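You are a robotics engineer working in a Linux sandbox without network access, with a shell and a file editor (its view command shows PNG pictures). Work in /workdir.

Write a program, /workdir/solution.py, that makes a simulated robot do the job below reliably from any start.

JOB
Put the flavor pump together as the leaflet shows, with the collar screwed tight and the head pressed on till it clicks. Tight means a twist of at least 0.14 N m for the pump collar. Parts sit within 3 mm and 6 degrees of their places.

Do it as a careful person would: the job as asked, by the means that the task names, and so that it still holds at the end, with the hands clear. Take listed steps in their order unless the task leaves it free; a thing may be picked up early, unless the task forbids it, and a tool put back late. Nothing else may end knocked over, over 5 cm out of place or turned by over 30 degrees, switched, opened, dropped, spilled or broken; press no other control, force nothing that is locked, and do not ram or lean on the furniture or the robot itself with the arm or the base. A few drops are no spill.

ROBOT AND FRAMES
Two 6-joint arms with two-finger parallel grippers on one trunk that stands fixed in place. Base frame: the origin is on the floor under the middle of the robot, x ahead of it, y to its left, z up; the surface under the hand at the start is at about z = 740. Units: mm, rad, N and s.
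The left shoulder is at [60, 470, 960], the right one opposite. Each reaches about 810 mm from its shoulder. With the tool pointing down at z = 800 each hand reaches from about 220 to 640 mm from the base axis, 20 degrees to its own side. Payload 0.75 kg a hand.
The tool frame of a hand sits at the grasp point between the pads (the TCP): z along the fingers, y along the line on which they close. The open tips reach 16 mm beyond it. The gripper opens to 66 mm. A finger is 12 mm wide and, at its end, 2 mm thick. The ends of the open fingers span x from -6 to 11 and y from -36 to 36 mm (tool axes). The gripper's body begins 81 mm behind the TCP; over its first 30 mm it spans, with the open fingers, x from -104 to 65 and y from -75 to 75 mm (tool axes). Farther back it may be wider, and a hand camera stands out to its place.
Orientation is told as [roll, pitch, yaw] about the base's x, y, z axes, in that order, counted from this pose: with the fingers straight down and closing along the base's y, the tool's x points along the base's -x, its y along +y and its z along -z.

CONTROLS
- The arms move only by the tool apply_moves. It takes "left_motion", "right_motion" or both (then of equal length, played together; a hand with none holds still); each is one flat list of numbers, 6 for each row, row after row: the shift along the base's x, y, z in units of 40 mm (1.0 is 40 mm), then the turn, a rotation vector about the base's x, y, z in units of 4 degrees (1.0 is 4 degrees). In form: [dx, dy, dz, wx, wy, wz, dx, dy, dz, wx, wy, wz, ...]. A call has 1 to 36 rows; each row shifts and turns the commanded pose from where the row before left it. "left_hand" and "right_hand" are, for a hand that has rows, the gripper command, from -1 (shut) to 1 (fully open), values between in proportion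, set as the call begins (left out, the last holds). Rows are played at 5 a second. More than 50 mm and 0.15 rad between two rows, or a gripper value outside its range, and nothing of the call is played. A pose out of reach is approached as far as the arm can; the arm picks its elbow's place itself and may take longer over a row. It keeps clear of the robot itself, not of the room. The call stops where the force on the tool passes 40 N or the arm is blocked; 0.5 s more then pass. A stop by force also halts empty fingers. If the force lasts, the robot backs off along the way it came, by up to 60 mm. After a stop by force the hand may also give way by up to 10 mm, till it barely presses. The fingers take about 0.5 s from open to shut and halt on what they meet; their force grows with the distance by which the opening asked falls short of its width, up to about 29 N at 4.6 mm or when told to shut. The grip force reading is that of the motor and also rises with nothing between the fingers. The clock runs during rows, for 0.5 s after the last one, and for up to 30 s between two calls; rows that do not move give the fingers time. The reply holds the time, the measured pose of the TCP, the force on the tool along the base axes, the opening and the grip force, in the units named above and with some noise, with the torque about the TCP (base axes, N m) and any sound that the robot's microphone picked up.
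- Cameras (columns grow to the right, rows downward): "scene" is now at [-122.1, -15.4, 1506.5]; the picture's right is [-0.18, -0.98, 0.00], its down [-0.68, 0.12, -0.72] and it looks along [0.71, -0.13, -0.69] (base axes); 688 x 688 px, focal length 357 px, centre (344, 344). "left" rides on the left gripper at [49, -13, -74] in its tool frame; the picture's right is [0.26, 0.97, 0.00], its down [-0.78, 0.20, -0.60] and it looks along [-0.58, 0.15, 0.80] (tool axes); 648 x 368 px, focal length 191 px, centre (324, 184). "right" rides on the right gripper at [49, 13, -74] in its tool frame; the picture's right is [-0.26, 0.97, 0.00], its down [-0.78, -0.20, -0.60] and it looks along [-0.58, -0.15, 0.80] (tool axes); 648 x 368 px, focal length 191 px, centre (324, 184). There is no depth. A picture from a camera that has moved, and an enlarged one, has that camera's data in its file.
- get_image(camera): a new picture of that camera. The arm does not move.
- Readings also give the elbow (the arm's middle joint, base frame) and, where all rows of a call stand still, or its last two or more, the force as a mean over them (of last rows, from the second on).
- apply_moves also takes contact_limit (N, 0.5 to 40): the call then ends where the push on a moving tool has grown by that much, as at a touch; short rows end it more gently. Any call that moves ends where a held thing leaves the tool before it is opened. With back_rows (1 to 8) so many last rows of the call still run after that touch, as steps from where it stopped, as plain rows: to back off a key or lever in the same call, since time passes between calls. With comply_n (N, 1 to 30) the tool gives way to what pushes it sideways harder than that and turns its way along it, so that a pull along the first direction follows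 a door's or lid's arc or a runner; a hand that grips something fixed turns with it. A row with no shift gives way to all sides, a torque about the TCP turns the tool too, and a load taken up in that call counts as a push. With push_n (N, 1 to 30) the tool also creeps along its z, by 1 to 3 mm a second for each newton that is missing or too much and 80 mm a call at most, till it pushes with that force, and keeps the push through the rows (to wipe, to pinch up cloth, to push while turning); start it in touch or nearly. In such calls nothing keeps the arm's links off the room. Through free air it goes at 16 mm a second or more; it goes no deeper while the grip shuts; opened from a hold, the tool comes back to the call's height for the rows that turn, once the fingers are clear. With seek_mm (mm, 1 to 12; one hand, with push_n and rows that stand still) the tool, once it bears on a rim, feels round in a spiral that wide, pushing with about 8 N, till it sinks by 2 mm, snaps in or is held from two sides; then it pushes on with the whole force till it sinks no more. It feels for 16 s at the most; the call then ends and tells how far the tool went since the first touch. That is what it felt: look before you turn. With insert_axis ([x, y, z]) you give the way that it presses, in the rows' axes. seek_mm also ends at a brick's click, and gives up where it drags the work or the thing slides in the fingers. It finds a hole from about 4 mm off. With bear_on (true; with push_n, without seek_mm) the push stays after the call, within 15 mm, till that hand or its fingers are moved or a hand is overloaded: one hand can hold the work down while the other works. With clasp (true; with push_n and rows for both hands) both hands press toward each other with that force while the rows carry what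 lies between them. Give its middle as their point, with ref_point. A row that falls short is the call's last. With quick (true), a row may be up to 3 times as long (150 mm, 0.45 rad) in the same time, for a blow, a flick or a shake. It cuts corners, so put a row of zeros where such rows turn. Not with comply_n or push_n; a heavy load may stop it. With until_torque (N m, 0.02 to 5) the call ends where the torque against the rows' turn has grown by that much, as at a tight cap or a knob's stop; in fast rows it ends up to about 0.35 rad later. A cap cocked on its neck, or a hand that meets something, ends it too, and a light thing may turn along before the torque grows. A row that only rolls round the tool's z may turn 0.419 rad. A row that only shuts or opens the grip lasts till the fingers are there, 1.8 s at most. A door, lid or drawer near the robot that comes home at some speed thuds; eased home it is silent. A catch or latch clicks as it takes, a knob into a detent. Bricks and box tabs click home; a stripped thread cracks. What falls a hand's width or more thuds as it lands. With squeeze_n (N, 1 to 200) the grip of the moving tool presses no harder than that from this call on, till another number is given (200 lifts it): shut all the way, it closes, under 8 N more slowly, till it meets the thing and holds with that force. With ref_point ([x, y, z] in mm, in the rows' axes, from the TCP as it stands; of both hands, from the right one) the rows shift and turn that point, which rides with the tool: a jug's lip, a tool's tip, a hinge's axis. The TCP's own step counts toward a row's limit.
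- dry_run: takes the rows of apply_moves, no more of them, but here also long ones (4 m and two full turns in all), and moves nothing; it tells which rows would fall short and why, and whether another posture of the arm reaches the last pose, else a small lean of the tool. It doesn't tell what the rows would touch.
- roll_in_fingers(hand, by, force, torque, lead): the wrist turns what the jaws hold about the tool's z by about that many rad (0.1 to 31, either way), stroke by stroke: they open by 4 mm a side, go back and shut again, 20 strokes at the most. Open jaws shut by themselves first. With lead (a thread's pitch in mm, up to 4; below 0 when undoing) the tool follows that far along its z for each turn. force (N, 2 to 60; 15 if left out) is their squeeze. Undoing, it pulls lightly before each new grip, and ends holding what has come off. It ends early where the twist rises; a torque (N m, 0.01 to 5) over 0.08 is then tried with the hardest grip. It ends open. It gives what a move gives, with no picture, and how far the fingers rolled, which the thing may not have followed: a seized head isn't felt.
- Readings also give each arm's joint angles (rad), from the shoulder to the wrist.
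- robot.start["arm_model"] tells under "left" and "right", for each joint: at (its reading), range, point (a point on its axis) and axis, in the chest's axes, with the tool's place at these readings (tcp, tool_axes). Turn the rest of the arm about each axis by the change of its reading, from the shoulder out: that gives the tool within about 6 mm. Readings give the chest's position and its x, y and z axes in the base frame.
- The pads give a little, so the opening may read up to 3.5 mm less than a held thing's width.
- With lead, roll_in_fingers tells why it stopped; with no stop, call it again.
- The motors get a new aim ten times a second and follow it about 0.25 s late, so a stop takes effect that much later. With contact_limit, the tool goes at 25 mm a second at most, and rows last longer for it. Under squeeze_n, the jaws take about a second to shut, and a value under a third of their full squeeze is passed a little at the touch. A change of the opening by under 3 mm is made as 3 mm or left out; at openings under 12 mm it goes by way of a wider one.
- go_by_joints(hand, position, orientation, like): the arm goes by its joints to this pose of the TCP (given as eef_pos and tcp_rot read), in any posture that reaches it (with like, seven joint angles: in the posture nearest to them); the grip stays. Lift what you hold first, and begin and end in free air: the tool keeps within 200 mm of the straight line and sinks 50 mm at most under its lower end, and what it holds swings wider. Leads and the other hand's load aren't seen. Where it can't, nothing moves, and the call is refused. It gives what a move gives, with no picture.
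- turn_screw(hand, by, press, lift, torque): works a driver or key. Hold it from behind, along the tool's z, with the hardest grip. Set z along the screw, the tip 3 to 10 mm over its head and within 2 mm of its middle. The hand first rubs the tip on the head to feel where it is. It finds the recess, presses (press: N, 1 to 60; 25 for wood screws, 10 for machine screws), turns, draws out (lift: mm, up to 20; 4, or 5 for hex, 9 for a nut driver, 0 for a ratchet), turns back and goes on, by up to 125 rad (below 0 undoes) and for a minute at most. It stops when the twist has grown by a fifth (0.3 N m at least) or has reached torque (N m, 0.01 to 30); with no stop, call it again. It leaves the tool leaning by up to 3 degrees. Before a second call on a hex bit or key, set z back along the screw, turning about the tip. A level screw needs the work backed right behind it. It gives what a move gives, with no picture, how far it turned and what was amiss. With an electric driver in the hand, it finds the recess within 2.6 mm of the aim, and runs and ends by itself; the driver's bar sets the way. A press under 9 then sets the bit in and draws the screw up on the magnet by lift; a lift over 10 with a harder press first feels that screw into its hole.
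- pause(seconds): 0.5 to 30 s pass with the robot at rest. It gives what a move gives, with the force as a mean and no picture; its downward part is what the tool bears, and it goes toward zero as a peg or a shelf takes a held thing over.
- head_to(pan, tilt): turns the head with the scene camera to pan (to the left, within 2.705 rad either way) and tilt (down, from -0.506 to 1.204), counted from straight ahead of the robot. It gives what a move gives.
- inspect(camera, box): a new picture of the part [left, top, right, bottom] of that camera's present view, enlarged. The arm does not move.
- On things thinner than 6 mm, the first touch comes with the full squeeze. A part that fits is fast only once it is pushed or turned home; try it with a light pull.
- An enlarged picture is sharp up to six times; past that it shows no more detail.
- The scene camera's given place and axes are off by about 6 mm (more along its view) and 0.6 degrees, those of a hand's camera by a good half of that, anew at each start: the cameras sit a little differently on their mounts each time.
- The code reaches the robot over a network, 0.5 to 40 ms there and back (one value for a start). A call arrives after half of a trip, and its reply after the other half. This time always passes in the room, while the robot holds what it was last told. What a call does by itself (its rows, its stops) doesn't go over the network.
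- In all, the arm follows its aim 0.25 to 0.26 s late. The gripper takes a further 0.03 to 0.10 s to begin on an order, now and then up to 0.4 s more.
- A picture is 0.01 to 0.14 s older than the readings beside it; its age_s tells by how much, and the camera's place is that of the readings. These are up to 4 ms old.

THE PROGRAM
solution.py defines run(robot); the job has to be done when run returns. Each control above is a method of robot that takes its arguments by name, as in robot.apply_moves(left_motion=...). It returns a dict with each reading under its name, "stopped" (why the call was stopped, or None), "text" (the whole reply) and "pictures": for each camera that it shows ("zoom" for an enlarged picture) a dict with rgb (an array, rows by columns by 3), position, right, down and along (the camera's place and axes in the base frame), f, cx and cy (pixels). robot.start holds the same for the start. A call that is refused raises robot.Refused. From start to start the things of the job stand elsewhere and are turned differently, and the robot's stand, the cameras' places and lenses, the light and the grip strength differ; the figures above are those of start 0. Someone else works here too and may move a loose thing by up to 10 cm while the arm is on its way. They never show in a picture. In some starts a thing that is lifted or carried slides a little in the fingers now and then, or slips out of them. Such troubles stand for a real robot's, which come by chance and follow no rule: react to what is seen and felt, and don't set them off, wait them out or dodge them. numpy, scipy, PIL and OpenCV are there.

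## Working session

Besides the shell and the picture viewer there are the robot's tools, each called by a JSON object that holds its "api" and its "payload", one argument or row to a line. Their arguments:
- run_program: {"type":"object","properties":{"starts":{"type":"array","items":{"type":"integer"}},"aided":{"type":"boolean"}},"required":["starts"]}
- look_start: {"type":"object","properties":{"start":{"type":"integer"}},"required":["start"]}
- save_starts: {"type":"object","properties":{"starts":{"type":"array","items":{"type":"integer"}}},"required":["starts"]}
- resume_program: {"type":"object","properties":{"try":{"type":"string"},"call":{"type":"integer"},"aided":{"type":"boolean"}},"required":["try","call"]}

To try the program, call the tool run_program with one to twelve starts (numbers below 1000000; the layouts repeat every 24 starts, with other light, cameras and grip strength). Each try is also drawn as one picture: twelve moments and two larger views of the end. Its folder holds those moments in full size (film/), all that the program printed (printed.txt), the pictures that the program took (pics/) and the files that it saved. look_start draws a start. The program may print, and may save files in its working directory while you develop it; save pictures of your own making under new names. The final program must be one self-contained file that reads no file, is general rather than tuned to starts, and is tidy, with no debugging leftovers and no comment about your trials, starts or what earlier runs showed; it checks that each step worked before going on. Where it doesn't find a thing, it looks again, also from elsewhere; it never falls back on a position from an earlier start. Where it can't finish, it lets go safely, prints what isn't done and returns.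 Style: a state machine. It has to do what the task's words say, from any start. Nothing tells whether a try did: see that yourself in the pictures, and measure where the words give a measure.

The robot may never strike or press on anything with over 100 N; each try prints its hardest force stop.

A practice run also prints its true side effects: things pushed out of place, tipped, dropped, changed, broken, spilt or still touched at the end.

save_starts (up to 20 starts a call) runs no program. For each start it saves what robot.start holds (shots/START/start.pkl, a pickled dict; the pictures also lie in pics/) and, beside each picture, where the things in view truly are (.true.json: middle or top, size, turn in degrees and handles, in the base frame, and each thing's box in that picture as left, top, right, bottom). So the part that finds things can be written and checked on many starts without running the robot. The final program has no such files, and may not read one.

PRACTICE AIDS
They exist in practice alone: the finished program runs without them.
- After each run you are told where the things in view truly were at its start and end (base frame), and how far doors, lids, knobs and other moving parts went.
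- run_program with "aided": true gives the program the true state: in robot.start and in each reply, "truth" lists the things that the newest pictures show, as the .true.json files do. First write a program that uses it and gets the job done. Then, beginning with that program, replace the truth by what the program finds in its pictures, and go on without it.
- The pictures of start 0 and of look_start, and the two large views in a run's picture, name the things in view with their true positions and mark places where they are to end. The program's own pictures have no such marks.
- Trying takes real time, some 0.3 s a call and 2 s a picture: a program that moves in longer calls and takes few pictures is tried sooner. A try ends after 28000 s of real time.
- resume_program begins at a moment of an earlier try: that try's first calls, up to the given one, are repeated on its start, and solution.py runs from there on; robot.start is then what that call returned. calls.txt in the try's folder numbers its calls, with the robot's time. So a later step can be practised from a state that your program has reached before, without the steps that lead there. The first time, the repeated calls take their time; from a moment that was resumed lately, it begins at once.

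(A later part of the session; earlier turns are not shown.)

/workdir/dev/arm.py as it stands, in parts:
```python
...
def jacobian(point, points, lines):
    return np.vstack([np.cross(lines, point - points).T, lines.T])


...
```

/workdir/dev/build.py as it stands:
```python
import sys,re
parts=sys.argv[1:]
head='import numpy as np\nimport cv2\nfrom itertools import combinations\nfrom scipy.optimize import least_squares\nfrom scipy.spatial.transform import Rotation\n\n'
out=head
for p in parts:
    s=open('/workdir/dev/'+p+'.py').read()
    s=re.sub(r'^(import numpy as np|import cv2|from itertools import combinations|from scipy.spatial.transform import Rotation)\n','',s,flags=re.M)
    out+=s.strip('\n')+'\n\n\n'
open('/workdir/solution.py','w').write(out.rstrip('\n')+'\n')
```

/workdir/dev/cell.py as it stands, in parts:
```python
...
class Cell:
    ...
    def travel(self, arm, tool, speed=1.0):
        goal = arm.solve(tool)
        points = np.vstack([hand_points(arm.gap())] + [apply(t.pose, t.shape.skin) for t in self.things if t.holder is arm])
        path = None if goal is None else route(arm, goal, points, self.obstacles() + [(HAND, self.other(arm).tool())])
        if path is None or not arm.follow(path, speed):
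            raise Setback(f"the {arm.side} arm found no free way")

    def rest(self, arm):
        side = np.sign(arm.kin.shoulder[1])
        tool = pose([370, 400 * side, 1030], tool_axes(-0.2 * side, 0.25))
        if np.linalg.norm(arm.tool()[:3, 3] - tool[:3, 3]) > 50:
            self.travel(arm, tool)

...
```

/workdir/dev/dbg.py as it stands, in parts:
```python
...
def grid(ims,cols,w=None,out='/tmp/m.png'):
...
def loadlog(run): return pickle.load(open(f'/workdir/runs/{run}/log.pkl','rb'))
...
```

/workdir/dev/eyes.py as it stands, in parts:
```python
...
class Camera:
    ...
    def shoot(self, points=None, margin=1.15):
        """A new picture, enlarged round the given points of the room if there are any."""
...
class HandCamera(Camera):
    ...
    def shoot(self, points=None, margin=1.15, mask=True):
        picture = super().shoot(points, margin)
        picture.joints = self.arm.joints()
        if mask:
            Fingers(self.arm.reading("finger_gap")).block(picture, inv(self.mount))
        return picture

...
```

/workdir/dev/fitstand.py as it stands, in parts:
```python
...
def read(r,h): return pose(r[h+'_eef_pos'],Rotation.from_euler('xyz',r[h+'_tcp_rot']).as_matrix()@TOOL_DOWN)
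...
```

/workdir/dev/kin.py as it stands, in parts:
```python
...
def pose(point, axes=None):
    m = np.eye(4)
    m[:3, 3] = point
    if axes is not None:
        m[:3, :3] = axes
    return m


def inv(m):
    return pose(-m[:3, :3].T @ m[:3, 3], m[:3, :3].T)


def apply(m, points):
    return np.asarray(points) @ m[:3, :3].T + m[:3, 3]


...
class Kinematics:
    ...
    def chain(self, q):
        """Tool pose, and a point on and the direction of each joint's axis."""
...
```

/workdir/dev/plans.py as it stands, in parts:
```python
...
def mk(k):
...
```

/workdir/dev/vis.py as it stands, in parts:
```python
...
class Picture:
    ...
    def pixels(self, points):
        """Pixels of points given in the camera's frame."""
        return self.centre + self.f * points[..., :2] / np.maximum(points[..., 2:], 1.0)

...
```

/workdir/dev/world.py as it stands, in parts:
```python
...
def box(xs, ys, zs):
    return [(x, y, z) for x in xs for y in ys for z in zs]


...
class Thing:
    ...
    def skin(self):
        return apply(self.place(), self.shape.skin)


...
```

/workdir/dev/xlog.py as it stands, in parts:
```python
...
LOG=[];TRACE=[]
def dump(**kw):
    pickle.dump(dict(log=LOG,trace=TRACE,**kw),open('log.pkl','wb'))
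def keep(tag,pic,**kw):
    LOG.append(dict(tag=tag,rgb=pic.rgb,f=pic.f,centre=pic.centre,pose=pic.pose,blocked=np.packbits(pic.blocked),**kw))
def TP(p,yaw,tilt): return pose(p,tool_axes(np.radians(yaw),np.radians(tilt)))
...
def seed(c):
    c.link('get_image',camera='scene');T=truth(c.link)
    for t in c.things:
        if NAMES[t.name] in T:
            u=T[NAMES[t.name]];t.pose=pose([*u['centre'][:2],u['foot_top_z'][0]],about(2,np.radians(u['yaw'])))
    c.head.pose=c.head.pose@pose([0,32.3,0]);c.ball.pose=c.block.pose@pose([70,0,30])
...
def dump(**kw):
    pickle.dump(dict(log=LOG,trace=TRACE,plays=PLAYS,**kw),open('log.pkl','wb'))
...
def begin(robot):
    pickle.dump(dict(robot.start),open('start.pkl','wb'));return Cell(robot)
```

View /tmp/m.png

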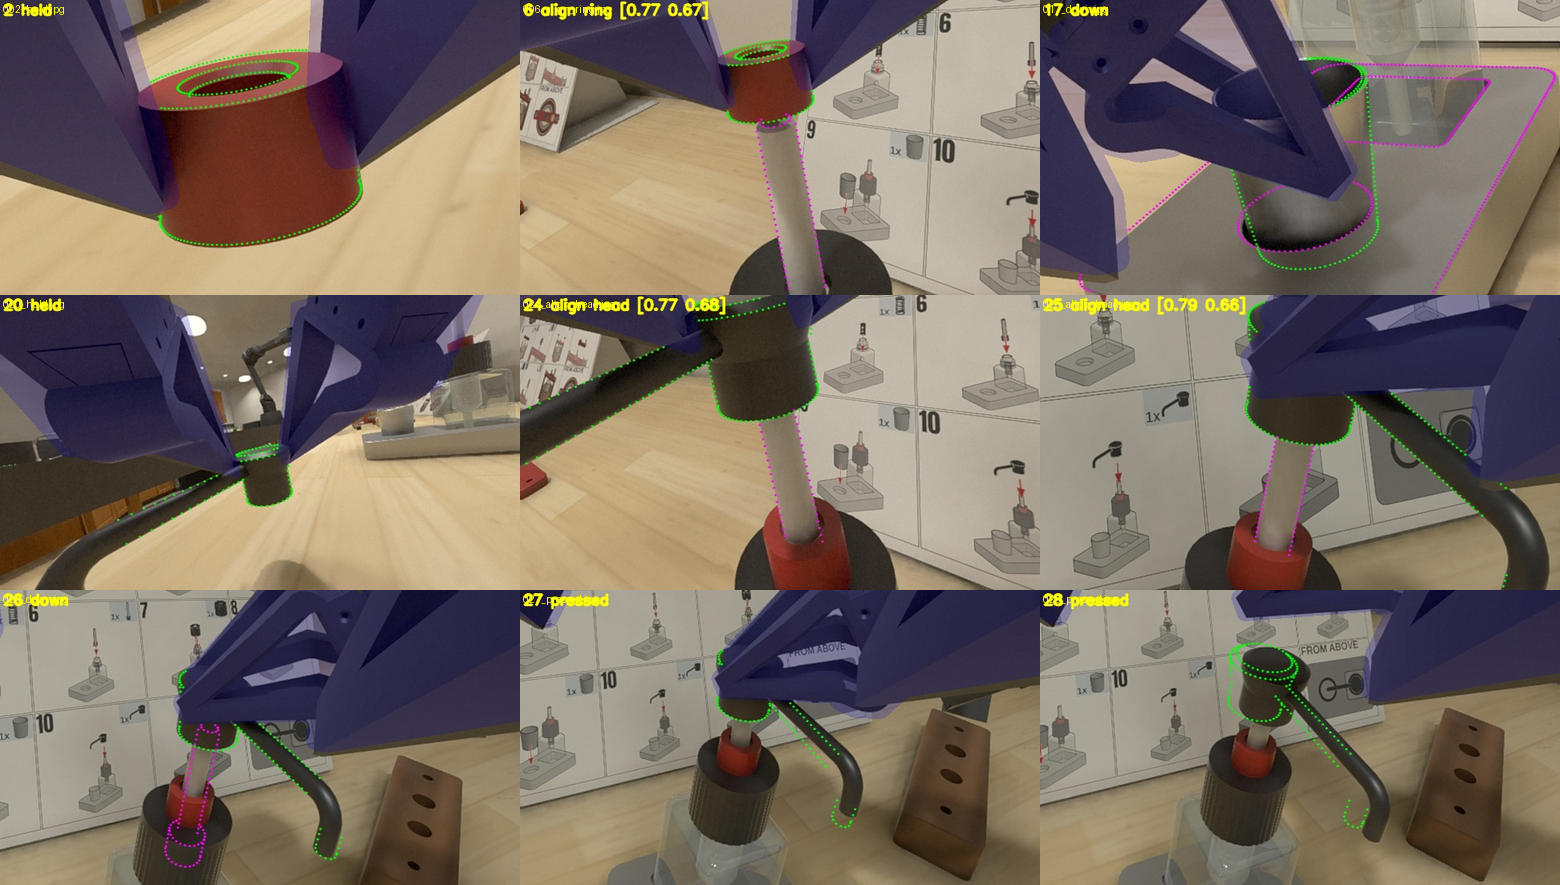

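```bash
cd /workdir
cat > /tmp/a.py <<'E'
exec(open('/workdir/dev/plans.py').read().split("if __name__")[0])
ims=[]
for k in range(14):
    c=mk(k);p=c.scene.whole
    px=p.pixels(apply(inv(p.pose),np.array(box((300,720),(-420,320),(740,860)))));a=px.min(0).astype(int);b=px.max(0).astype(int)
    if k<12: ims.append(cv2.resize(p.rgb[a[1]:b[1],a[0]:b[0]],(520,330),interpolation=cv2.INTER_CUBIC))
    yaw=lambda t:0 if t.pose is None else np.degrees(np.arctan2(t.pose[1,0],t.pose[0,0]))
    print(k,'f %.0f'%p.f,p.pose[:3,3],b-a,'block %.0f head %.0f jar %.0f'%(yaw(c.block),yaw(c.head),yaw(c.jar)),c.link.readings['left_eef_pos'][2],c.link.readings['right_eef_pos'][2])
grid(ims,3)
d=loadlog('023_start0');kin=c.arms[1].kin
P=[p for p in d['plays'] if p['side']=='right' and p['n']>700]
A=[];B=[]
for p in P:
    T,pts,ln=kin.chain(p['q']);A.append(p['aim']-p['q']);B.append(-jacobian(T[:3,3],pts,ln).T@np.append(p['force'],1000*np.array(p['torque']))/1000)
A=np.array(A);B=np.array(B)
for j in range(6):
    x=np.polyfit(B[:,j],A[:,j],1);print(j,'K %.1f'%(1/x[0]),'off %.1f'%(1e3*x[1]),'sd %.1f'%(1e3*np.std(A[:,j]-np.polyval(x,B[:,j]))),'range',B[:,j].min(),B[:,j].max())
for a,b in list(zip(A,B))[-28::3]: print(a*1e3,b)
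E
python3 /tmp/a.py
```

```text
0 f 357 [-122.1  -15.4 1506.5] [349 190] block -62 head -10 jar -82 959.0 1082.0
1 f 347 [-131.1  -14.1 1493. ] [333 184] block -59 head 6 jar -79 999.0 1040.4
2 f 333 [-129.9  -23.2 1497.2] [322 198] block -93 head -4 jar -85 1029.8 1061.1
3 f 259 [-121.1   -4.  1505.7] [254 116] block -103 head -17 jar -91 978.6 1006.2
4 f 275 [-117.   -15.4 1516.6] [278 152] block -109 head -5 jar -64 1062.9 992.9
5 f 266 [-136.2   -8.5 1486.2] [257 134] block -106 head -33 jar -85 995.1 1003.5
6 f 346 [-121.1  -12.2 1507.1] [339 176] block -94 head -29 jar -77 1039.7 1070.5
7 f 312 [-122.1  -25.9 1511. ] [313 194] block -71 head -22 jar -94 1042.4 1055.3
8 f 320 [-122.2   -2.1 1503.8] [313 139] block -68 head 10 jar -62 1025.1 1037.3
9 f 341 [-135.7  -23.1 1490.3] [327 208] block -81 head 5 jar -99 958.0 997.5
10 f 301 [-119.7   -9.1 1509. ] [296 148] block 0 head -40 jar -74 1041.3 1080.3
11 f 312 [-122.9  -19.9 1506.6] [306 177] block -59 head -15 jar -50 1046.3 1057.2
12 f 294 [-123.9  -11.2 1502.4] [285 147] block -82 head 17 jar -97 1007.4 993.5
13 f 317 [-119.    -9.  1510.4] [314 156] block -98 head -20 jar -62 1019.6 1033.0
0 K -3277.9 off -2.5 sd 2.4 range -1.552088336120492 0.7355155819181413
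1 K 265.9 off -16.6 sd 5.4 range -1.2808238132162855 13.581921793241392
2 K 332.0 off -10.2 sd 6.1 range -1.4682776501048813 8.305795879565464
3 K 106.7 off 2.5 sd 6.7 range -0.3105223458342097 0.2535105389172392
4 K 202.2 off 4.6 sd 5.6 range -0.8937508918253331 2.637103267251082
5 K 37.3 off -2.8 sd 7.3 range -0.10331494858805178 0.096912644028813
[ -3.48  -6.86  -6.88  18.26   4.63 -19.08] [-0.59  3.04  1.4  -0.09  0.34  0.02]
[ -2.56  -3.32  -0.79  11.45   0.8  -13.07] [-1.55  2.92  1.86 -0.22  0.53  0.02]
[ -2.81   3.09  -4.58  11.68  11.91 -16.35] [-0.42  5.02  3.5  -0.13  1.22  0.02]
[-1.84  7.36  1.88 -8.77  8.97  6.36] [ 0.06  6.68  3.45 -0.14  0.93 -0.03]
[-1.79 14.34  6.92 -5.54  7.56 -0.23] [ 0.33  8.17  5.29 -0.14  1.79 -0.03]
[-1.84 21.37  5.96 -3.02 17.34 -3.91] [ 0.21 10.88  6.79 -0.27  2.35 -0.1 ]
[-3.72 27.81 10.9   3.1  18.7  -9.96] [ 0.52 11.89  7.69 -0.17  2.63 -0.03]
[-2.99 34.91 13.3  -3.88 22.05 -5.85] [ 0.13 13.58  7.62 -0.23  2.36 -0.04]
[ -1.29 -13.71   7.05  -6.97   8.27  -1.14] [-0.62  6.01  5.08 -0.3   2.07 -0.08]
[ -3.95 -20.35 -17.37   1.09   2.73   1.3 ] [ 0.38 -0.84 -1.28  0.04 -0.65 -0.03]
```

View /tmp/m.png

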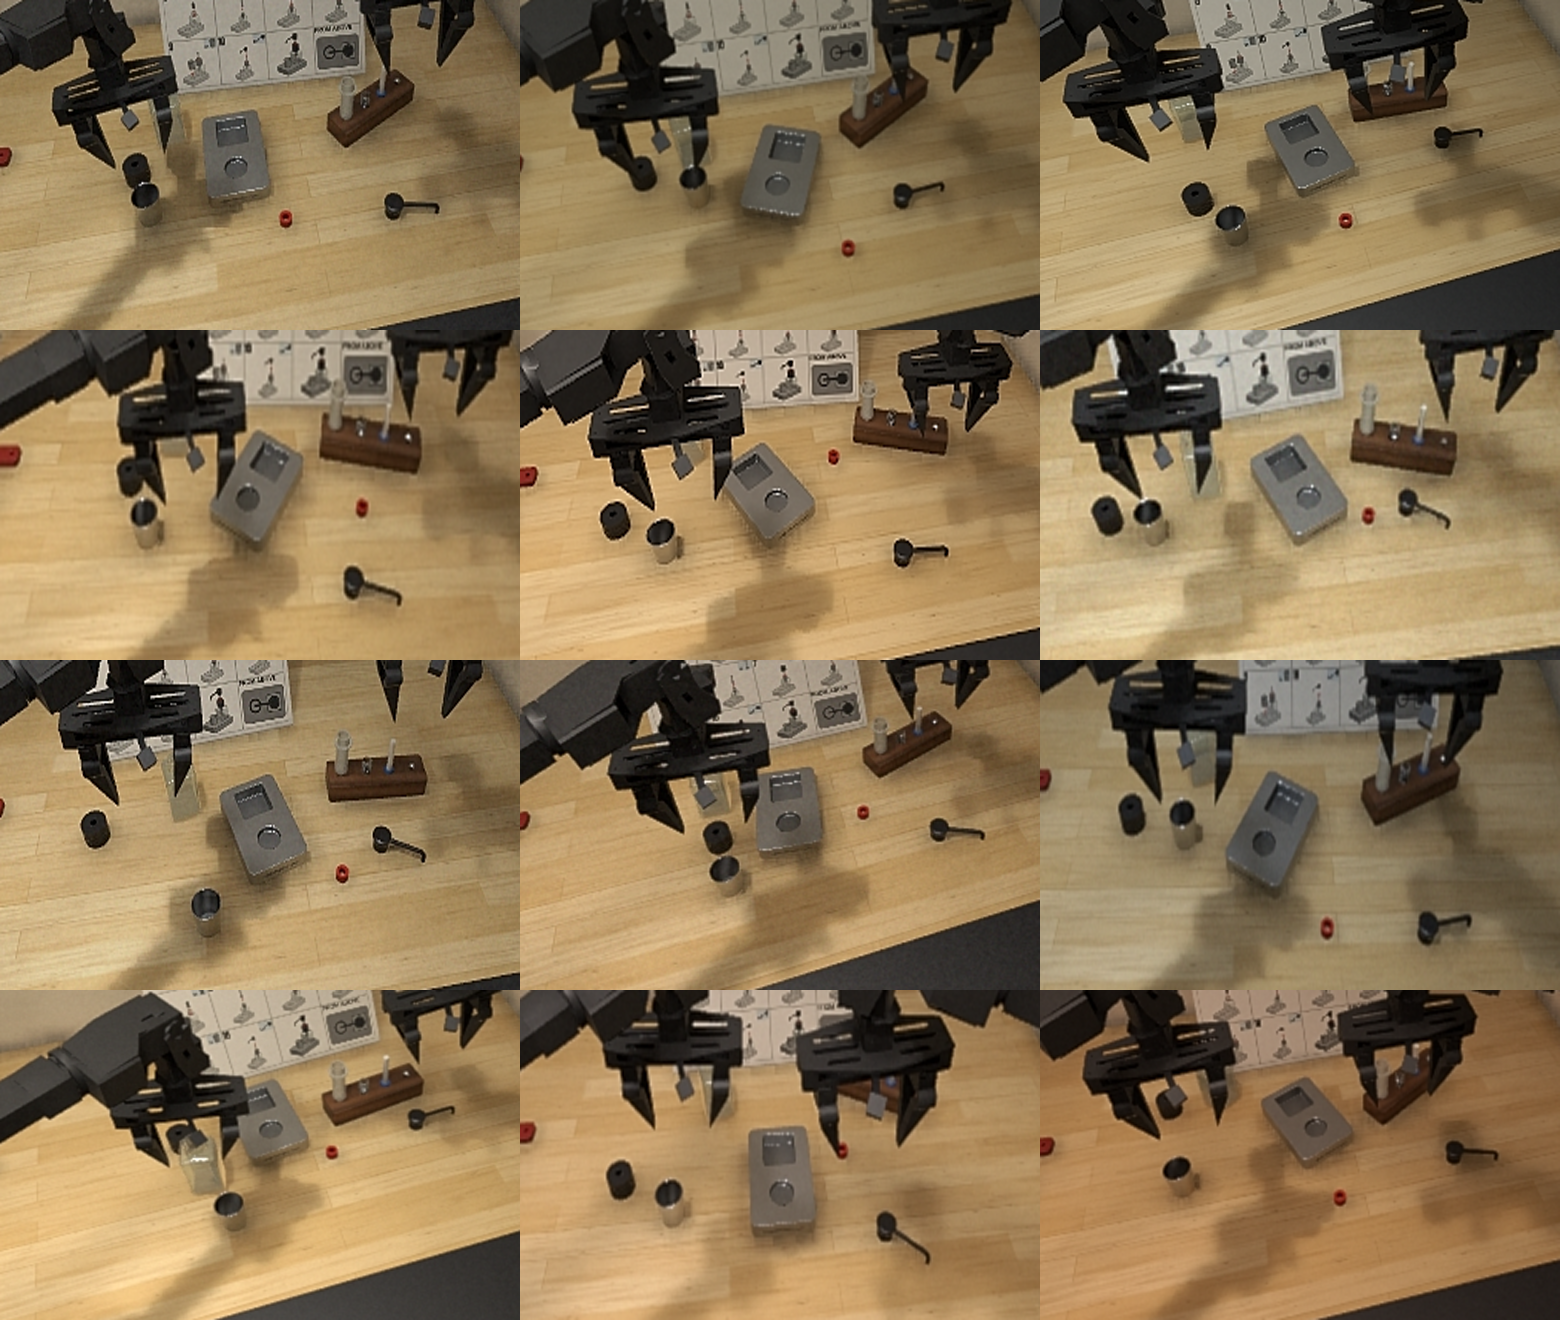

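```bash
cd /workdir/dev; cat > x19.py <<'E'
def run(robot):
    c=begin(robot)
    try:
        for a in c.arms: c.rest(a)
        for ys in((-460,-20),(-90,370)):
            p=c.scene.shoot(np.array(box((270,720),ys,(740,800))),1.0);keep('area',p,truth=c.link.readings['truth'])
        seed(c)
        for t in c.things:
            if t.name in('stand','block','jar','collar','cup','ring','head') and t.pose is not None:
                p=c.scene.shoot(t.skin(),1.3);keep(t.name,p)
        LOG.append(dict(tag='truth',poses={t.name:t.pose for t in c.things}))
        for a in c.arms:
            s=np.sign(a.kin.shoulder[1]);c.travel(a,TP([420,170*s,1000],-20*s,10));p=c.shoot(a,None);keep('hand',p);c.rest(a)
    finally: dump()
E
python3 build.py kin vis arm shapes eyes world cell xlog x19
```

```text
(no output)
```

{"api": "run_program", "payload": {
  "starts": [3,29,7,33,11,12],
  "aided": true
}}

```text
start 3: the program ran to its end; ended at 31 s after 24 calls; force stops 0; side effects: none; picture: runs/024_start3/film.png
truly, at the start (base frame, mm): pump stand middle [530.0, -44.0, 755.0], turned -124.0 degrees; square pump jar middle [638.0, 116.0, 792.0], turned -91.0 degrees; pump barrel middle [617.0, -198.0, 801.0], turned -103.0 degrees; return spring middle [606.0, -247.0, 781.0], turned -103.0 degrees; pump plunger middle [596.0, -291.0, 800.0], turned -103.0 degrees; dose ring middle [493.0, -231.0, 747.0], turned -59.0 degrees; dosing cup middle [469.0, 156.0, 766.0], turned -65.0 degrees; pump collar middle [562.0, 195.0, 757.0], turned -80.0 degrees; pump head middle [365.0, -222.0, 754.0], turned -17.0 degrees; drying block middle [601.0, -266.0, 757.0], turned -103.0 degrees; flavor pump leaflet middle [798.0, -130.0, 873.0],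 turned -93.0 degrees
truly, at the end (base frame, mm): pump stand middle [530.0, -44.0, 755.0], turned -124.0 degrees; square pump jar middle [638.0, 116.0, 792.0], turned -91.0 degrees; pump barrel middle [617.0, -198.0, 801.0], turned -103.0 degrees; valve ball middle [586.0, -334.0, 776.0], turned -103.0 degrees; return spring middle [606.0, -247.0, 781.0], turned -103.0 degrees; pump plunger middle [596.0, -291.0, 800.0], turned -103.0 degrees; dose ring middle [493.0, -231.0, 747.0], turned -59.0 degrees; dosing cup middle [469.0, 156.0, 766.0], turned -65.0 degrees; pump collar middle [562.0, 195.0, 757.0], turned -80.0 degrees; pump head middle [365.0, -222.0, 754.0], turned -17.0 degrees; hub cap middle [468.0, 445.0, 748.0], turned -90.0 degrees; wing nut middle [463.0, 515.0, 750.0], turned -20.0 degrees; crank grip middle [543.0, 460.0, 760.0], turned -90.0 degrees; wing nut middle [463.0, 590.0, 750.0], turned -70.0 degrees; churn crank middle [545.0, 562.0, 754.0], turned -85.0 degrees; drying block middle [601.0, -266.0, 757.0], turned -103.0 degrees

start 29: the program ran to its end; ended at 31 s after 24 calls; force stops 0; side effects: none; picture: runs/024_start29/film.png
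truly, at the start (base frame, mm): pump stand middle [522.0, -63.0, 755.0], turned -65.0 degrees; square pump jar middle [561.0, 102.0, 792.0], turned -85.0 degrees; pump barrel middle [601.0, -198.0, 801.0], turned -106.0 degrees; return spring middle [587.0, -246.0, 781.0], turned -106.0 degrees; pump plunger middle [574.0, -289.0, 800.0], turned -106.0 degrees; dose ring middle [463.0, -180.0, 747.0], turned -127.0 degrees; dosing cup middle [476.0, 189.0, 766.0], turned -64.0 degrees; pump collar middle [508.0, 266.0, 757.0], turned -116.0 degrees; pump head middle [455.0, -277.0, 754.0], turned -33.0 degrees; drying block middle [581.0, -265.0, 757.0], turned -106.0 degrees; hub cap middle [468.0, 445.0, 748.0], turned -90.0 degrees
truly, at the end (base frame, mm): pump stand middle [522.0, -63.0, 755.0], turned -65.0 degrees; square pump jar middle [561.0, 102.0, 792.0], turned -85.0 degrees; pump barrel middle [601.0, -198.0, 801.0], turned -106.0 degrees; valve ball middle [561.0, -332.0, 776.0], turned -106.0 degrees; return spring middle [587.0, -246.0, 781.0], turned -106.0 degrees; pump plunger middle [574.0, -289.0, 800.0], turned -106.0 degrees; dose ring middle [463.0, -180.0, 747.0], turned -127.0 degrees; dosing cup middle [476.0, 189.0, 766.0], turned -64.0 degrees; pump collar middle [508.0, 266.0, 757.0], turned -116.0 degrees; pump head middle [455.0, -277.0, 754.0], turned -33.0 degrees; hub cap middle [468.0, 445.0, 748.0], turned -90.0 degrees; wing nut middle [463.0, 515.0, 750.0], turned -20.0 degrees; crank grip middle [543.0, 460.0, 760.0], turned -90.0 degrees; wing nut middle [463.0, 590.0, 750.0], turned -70.0 degrees; drying block middle [581.0, -265.0, 757.0], turned -106.0 degrees; churn crank middle [545.0, 562.0, 754.0], turned -85.0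 degrees

start 7: the program ran to its end; ended at 32 s after 24 calls; force stops 0; side effects: none; picture: runs/024_start7/film.png
truly, at the start (base frame, mm): pump stand middle [496.0, -33.0, 755.0], turned -96.0 degrees; square pump jar middle [563.0, 93.0, 792.0], turned -94.0 degrees; pump barrel middle [566.0, -229.0, 801.0], turned -71.0 degrees; return spring middle [582.0, -276.0, 781.0], turned -71.0 degrees; pump plunger middle [597.0, -319.0, 800.0], turned -71.0 degrees; dose ring middle [458.0, -163.0, 747.0], turned -130.0 degrees; dosing cup middle [386.0, 80.0, 766.0], turned -83.0 degrees; pump collar middle [474.0, 91.0, 757.0], turned -90.0 degrees; pump head middle [365.0, -308.0, 754.0], turned -22.0 degrees; drying block middle [589.0, -295.0, 757.0], turned -71.0 degrees
truly, at the end (base frame, mm): pump stand middle [496.0, -33.0, 755.0], turned -96.0 degrees; square pump jar middle [563.0, 93.0, 792.0], turned -94.0 degrees; pump barrel middle [566.0, -229.0, 801.0], turned -71.0 degrees; return spring middle [582.0, -276.0, 781.0], turned -71.0 degrees; pump plunger middle [597.0, -319.0, 800.0], turned -71.0 degrees; dose ring middle [458.0, -163.0, 747.0], turned -130.0 degrees; dosing cup middle [386.0, 80.0, 766.0], turned -83.0 degrees; pump collar middle [474.0, 91.0, 757.0], turned -90.0 degrees; pump head middle [365.0, -308.0, 754.0], turned -22.0 degrees; hub cap middle [468.0, 445.0, 748.0], turned -90.0 degrees; wing nut middle [463.0, 515.0, 750.0], turned -20.0 degrees; crank grip middle [543.0, 460.0, 760.0], turned -90.0 degrees; wing nut middle [463.0, 590.0, 750.0], turned -70.0 degrees; drying block middle [589.0, -295.0, 757.0], turned -71.0 degrees; churn crank middle [545.0, 562.0, 754.0], turned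 -85.0 degrees; churn bridge middle [628.0, 515.0, 746.0], turned -93.0 degrees

start 33: the program ran to its end; ended at 33 s after 24 calls; force stops 0; side effects: none; picture: runs/024_start33/film.png
truly, at the start (base frame, mm): pump stand middle [569.0, -60.0, 755.0], turned -82.0 degrees; square pump jar middle [477.0, 62.0, 792.0], turned -99.0 degrees; pump barrel middle [563.0, -200.0, 801.0], turned -81.0 degrees; return spring middle [570.0, -249.0, 781.0], turned -81.0 degrees; pump plunger middle [577.0, -294.0, 800.0], turned -81.0 degrees; dose ring middle [468.0, -157.0, 747.0], turned -127.0 degrees; dosing cup middle [381.0, 34.0, 766.0], turned -68.0 degrees; pump collar middle [573.0, 93.0, 757.0], turned -125.0 degrees; pump head middle [491.0, -357.0, 754.0], turned 5.0 degrees; drying block middle [573.0, -269.0, 757.0], turned -81.0 degrees
truly, at the end (base frame, mm): pump stand middle [569.0, -60.0, 755.0], turned -82.0 degrees; square pump jar middle [477.0, 62.0, 792.0], turned -99.0 degrees; pump barrel middle [563.0, -200.0, 801.0], turned -81.0 degrees; valve ball middle [584.0, -338.0, 776.0], turned -81.0 degrees; return spring middle [570.0, -249.0, 781.0], turned -81.0 degrees; pump plunger middle [577.0, -294.0, 800.0], turned -81.0 degrees; dose ring middle [468.0, -157.0, 747.0], turned -127.0 degrees; dosing cup middle [381.0, 34.0, 766.0], turned -68.0 degrees; pump collar middle [573.0, 93.0, 757.0], turned -125.0 degrees; pump head middle [491.0, -357.0, 754.0], turned 5.0 degrees; hub cap middle [468.0, 445.0, 748.0], turned -90.0 degrees; wing nut middle [463.0, 515.0, 750.0], turned -20.0 degrees; crank grip middle [543.0, 460.0, 760.0], turned -90.0 degrees; wing nut middle [463.0, 590.0, 750.0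], turned -70.0 degrees; drying block middle [573.0, -269.0, 757.0], turned -81.0 degrees; churn crank middle [545.0, 562.0, 754.0], turned -85.0 degrees

start 11: the program ran to its end; ended at 33 s after 24 calls; force stops 0; side effects: none; picture: runs/024_start11/film.png
truly, at the start (base frame, mm): pump stand middle [563.0, -48.0, 755.0], turned -66.0 degrees; square pump jar middle [669.0, 111.0, 792.0], turned -50.0 degrees; pump barrel middle [568.0, -197.0, 801.0], turned -59.0 degrees; return spring middle [594.0, -240.0, 781.0], turned -59.0 degrees; pump plunger middle [617.0, -279.0, 800.0], turned -59.0 degrees; dose ring middle [397.0, -82.0, 747.0], turned -123.0 degrees; dosing cup middle [482.0, 180.0, 766.0], turned -68.0 degrees; pump collar middle [661.0, 208.0, 757.0], turned -76.0 degrees; pump head middle [424.0, -331.0, 754.0], turned -15.0 degrees; drying block middle [604.0, -257.0, 757.0], turned -59.0 degrees
truly, at the end (base frame, mm): pump stand middle [563.0, -48.0, 755.0], turned -66.0 degrees; square pump jar middle [669.0, 111.0, 792.0], turned -50.0 degrees; pump barrel middle [568.0, -197.0, 801.0], turned -59.0 degrees; valve ball middle [640.0, -317.0, 776.0], turned -59.0 degrees; return spring middle [594.0, -240.0, 781.0], turned -59.0 degrees; pump plunger middle [617.0, -279.0, 800.0], turned -59.0 degrees; dose ring middle [397.0, -82.0, 747.0], turned -123.0 degrees; dosing cup middle [482.0, 180.0, 766.0], turned -68.0 degrees; pump collar middle [661.0, 208.0, 757.0], turned -76.0 degrees; pump head middle [424.0, -331.0, 754.0], turned -15.0 degrees; hub cap middle [468.0, 445.0, 748.0], turned -90.0 degrees; wing nut middle [463.0, 515.0, 750.0], turned -20.0 degrees; crank grip middle [543.0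, 460.0, 760.0], turned -90.0 degrees; wing nut middle [463.0, 590.0, 750.0], turned -70.0 degrees; churn crank middle [545.0, 562.0, 754.0], turned -85.0 degrees; drying block middle [604.0, -257.0, 757.0], turned -59.0 degrees

start 12: the program ran to its end; ended at 30 s after 24 calls; force stops 0; side effects: none; picture: runs/024_start12/film.png
truly, at the start (base frame, mm): pump stand middle [483.0, -82.0, 755.0], turned -94.0 degrees; square pump jar middle [576.0, 109.0, 792.0], turned -97.0 degrees; pump barrel middle [624.0, -226.0, 801.0], turned -82.0 degrees; return spring middle [631.0, -275.0, 781.0], turned -82.0 degrees; pump plunger middle [638.0, -320.0, 800.0], turned -82.0 degrees; dose ring middle [554.0, -212.0, 747.0], turned -82.0 degrees; dosing cup middle [452.0, 121.0, 766.0], turned -121.0 degrees; pump collar middle [539.0, 216.0, 757.0], turned -69.0 degrees; pump head middle [398.0, -260.0, 754.0], turned 17.0 degrees; drying block middle [634.0, -295.0, 757.0], turned -82.0 degrees
truly, at the end (base frame, mm): pump stand middle [483.0, -82.0, 755.0], turned -94.0 degrees; square pump jar middle [576.0, 109.0, 792.0], turned -97.0 degrees; pump barrel middle [624.0, -226.0, 801.0], turned -82.0 degrees; valve ball middle [644.0, -364.0, 776.0], turned -82.0 degrees; return spring middle [631.0, -275.0, 781.0], turned -82.0 degrees; pump plunger middle [638.0, -320.0, 800.0], turned -82.0 degrees; dose ring middle [554.0, -212.0, 747.0], turned -82.0 degrees; dosing cup middle [452.0, 121.0, 766.0], turned -121.0 degrees; pump collar middle [539.0, 216.0, 757.0], turned -69.0 degrees; pump head middle [398.0, -260.0, 754.0], turned 17.0 degrees; hub cap middle [468.0, 445.0, 748.0], turned -90.0 degrees; wing nut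 middle [463.0, 515.0, 750.0], turned -20.0 degrees; crank grip middle [543.0, 460.0, 760.0], turned -90.0 degrees; wing nut middle [463.0, 590.0, 750.0], turned -70.0 degrees; churn crank middle [545.0, 562.0, 754.0], turned -85.0 degrees; drying block middle [634.0, -295.0, 757.0], turned -82.0 degrees
```

```bash
cd /workdir
cat > /tmp/a.py <<'E'
exec(open('/workdir/dev/dbg.py').read())
ims=[]
for k in (3,33):
    L=loadlog(f'024_start{k}')['log']
    print([(e['tag'],round(e['f']),e['rgb'].shape) for e in L if 'f' in e])
    ims+=[L[1]['rgb'],L[0]['rgb'],[e for e in L if e['tag']=='jar'][0]['rgb']]
grid(ims,3,520)
E
python3 /tmp/a.py
```

```text
[('area', 1188, (688, 688, 3)), ('area', 1143, (688, 688, 3)), ('stand', 1550, (688, 688, 3)), ('block', 1550, (688, 688, 3)), ('jar', 1550, (688, 688, 3)), ('collar', 1550, (688, 688, 3)), ('ring', 1550, (688, 688, 3)), ('cup', 1550, (688, 688, 3)), ('head', 1550, (688, 688, 3)), ('hand', 191, (368, 648, 3)), ('hand', 191, (368, 648, 3))]
[('area', 1176, (688, 688, 3)), ('area', 1066, (688, 688, 3)), ('stand', 1678, (688, 688, 3)), ('block', 1678, (688, 688, 3)), ('jar', 1678, (688, 688, 3)), ('collar', 1678, (688, 688, 3)), ('ring', 1678, (688, 688, 3)), ('cup', 1678, (688, 688, 3)), ('head', 1678, (688, 688, 3)), ('hand', 191, (368, 648, 3)), ('hand', 191, (368, 648, 3))]
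```

View /tmp/m.png

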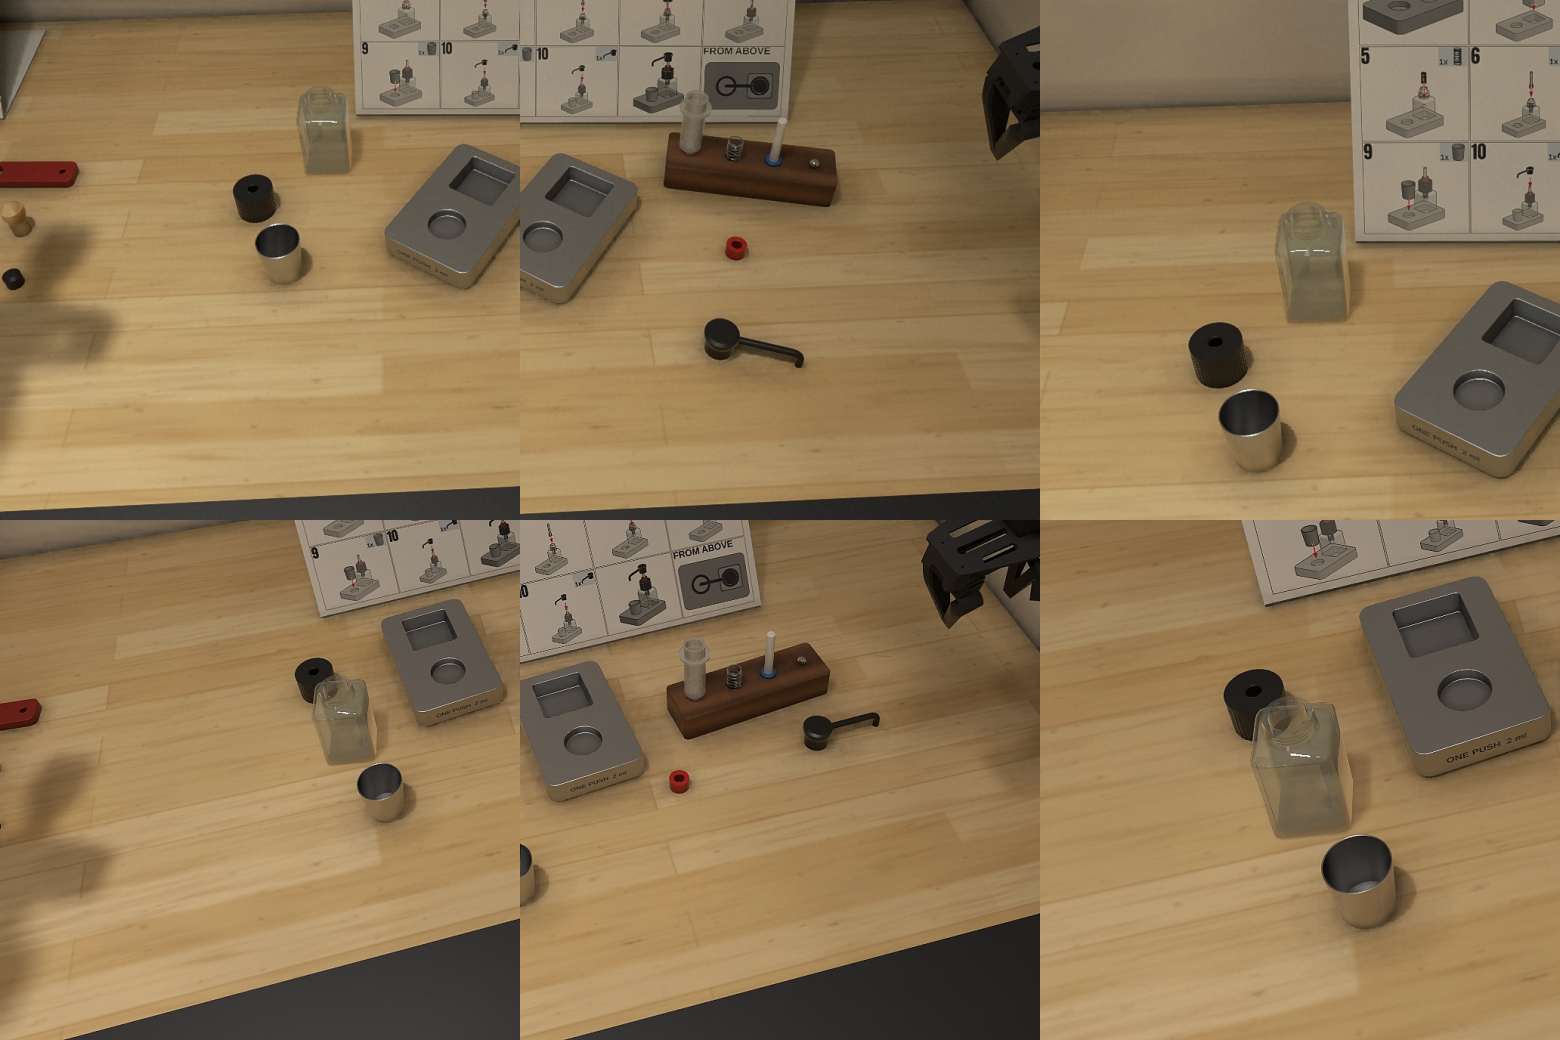

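```bash
cd /workdir; ls dev; wc -l dev/*.py; ls runs | tail -20
```

```text
arm.py
arm0.py
build.py
cell.py
dbg.py
eyes.py
fitstand.py
kin.py
mini.py
mont.py
plans.py
plays.py
plot.py
shapes.py
util.py
vis.py
world.py
x10.py
x11.py
x12.py
x13.py
x14.py
x15.py
x16.py
x17.py
x18.py
x19.py
xc.py
xlog.py
  208 dev/arm.py
   58 dev/arm0.py
    9 dev/build.py
  165 dev/cell.py
   64 dev/dbg.py
  108 dev/eyes.py
   43 dev/fitstand.py
   92 dev/kin.py
   31 dev/mini.py
   17 dev/mont.py
   28 dev/plans.py
    7 dev/plays.py
   18 dev/plot.py
   21 dev/shapes.py
   24 dev/util.py
  315 dev/vis.py
  149 dev/world.py
   26 dev/x10.py
   18 dev/x11.py
   29 dev/x12.py
   48 dev/x13.py
   30 dev/x14.py
   18 dev/x15.py
   15 dev/x16.py
   35 dev/x17.py
   29 dev/x18.py
   14 dev/x19.py
   29 dev/xc.py
  101 dev/xlog.py
 1749 total
011_start0
012_start1
013_start0
014_start0
015_start0
016_start0
017_start0
017_start1
018_start0
019_start0
020_start0
021_start0
022_start0
023_start0
024_start11
024_start12
024_start29
024_start3
024_start33
024_start7
```

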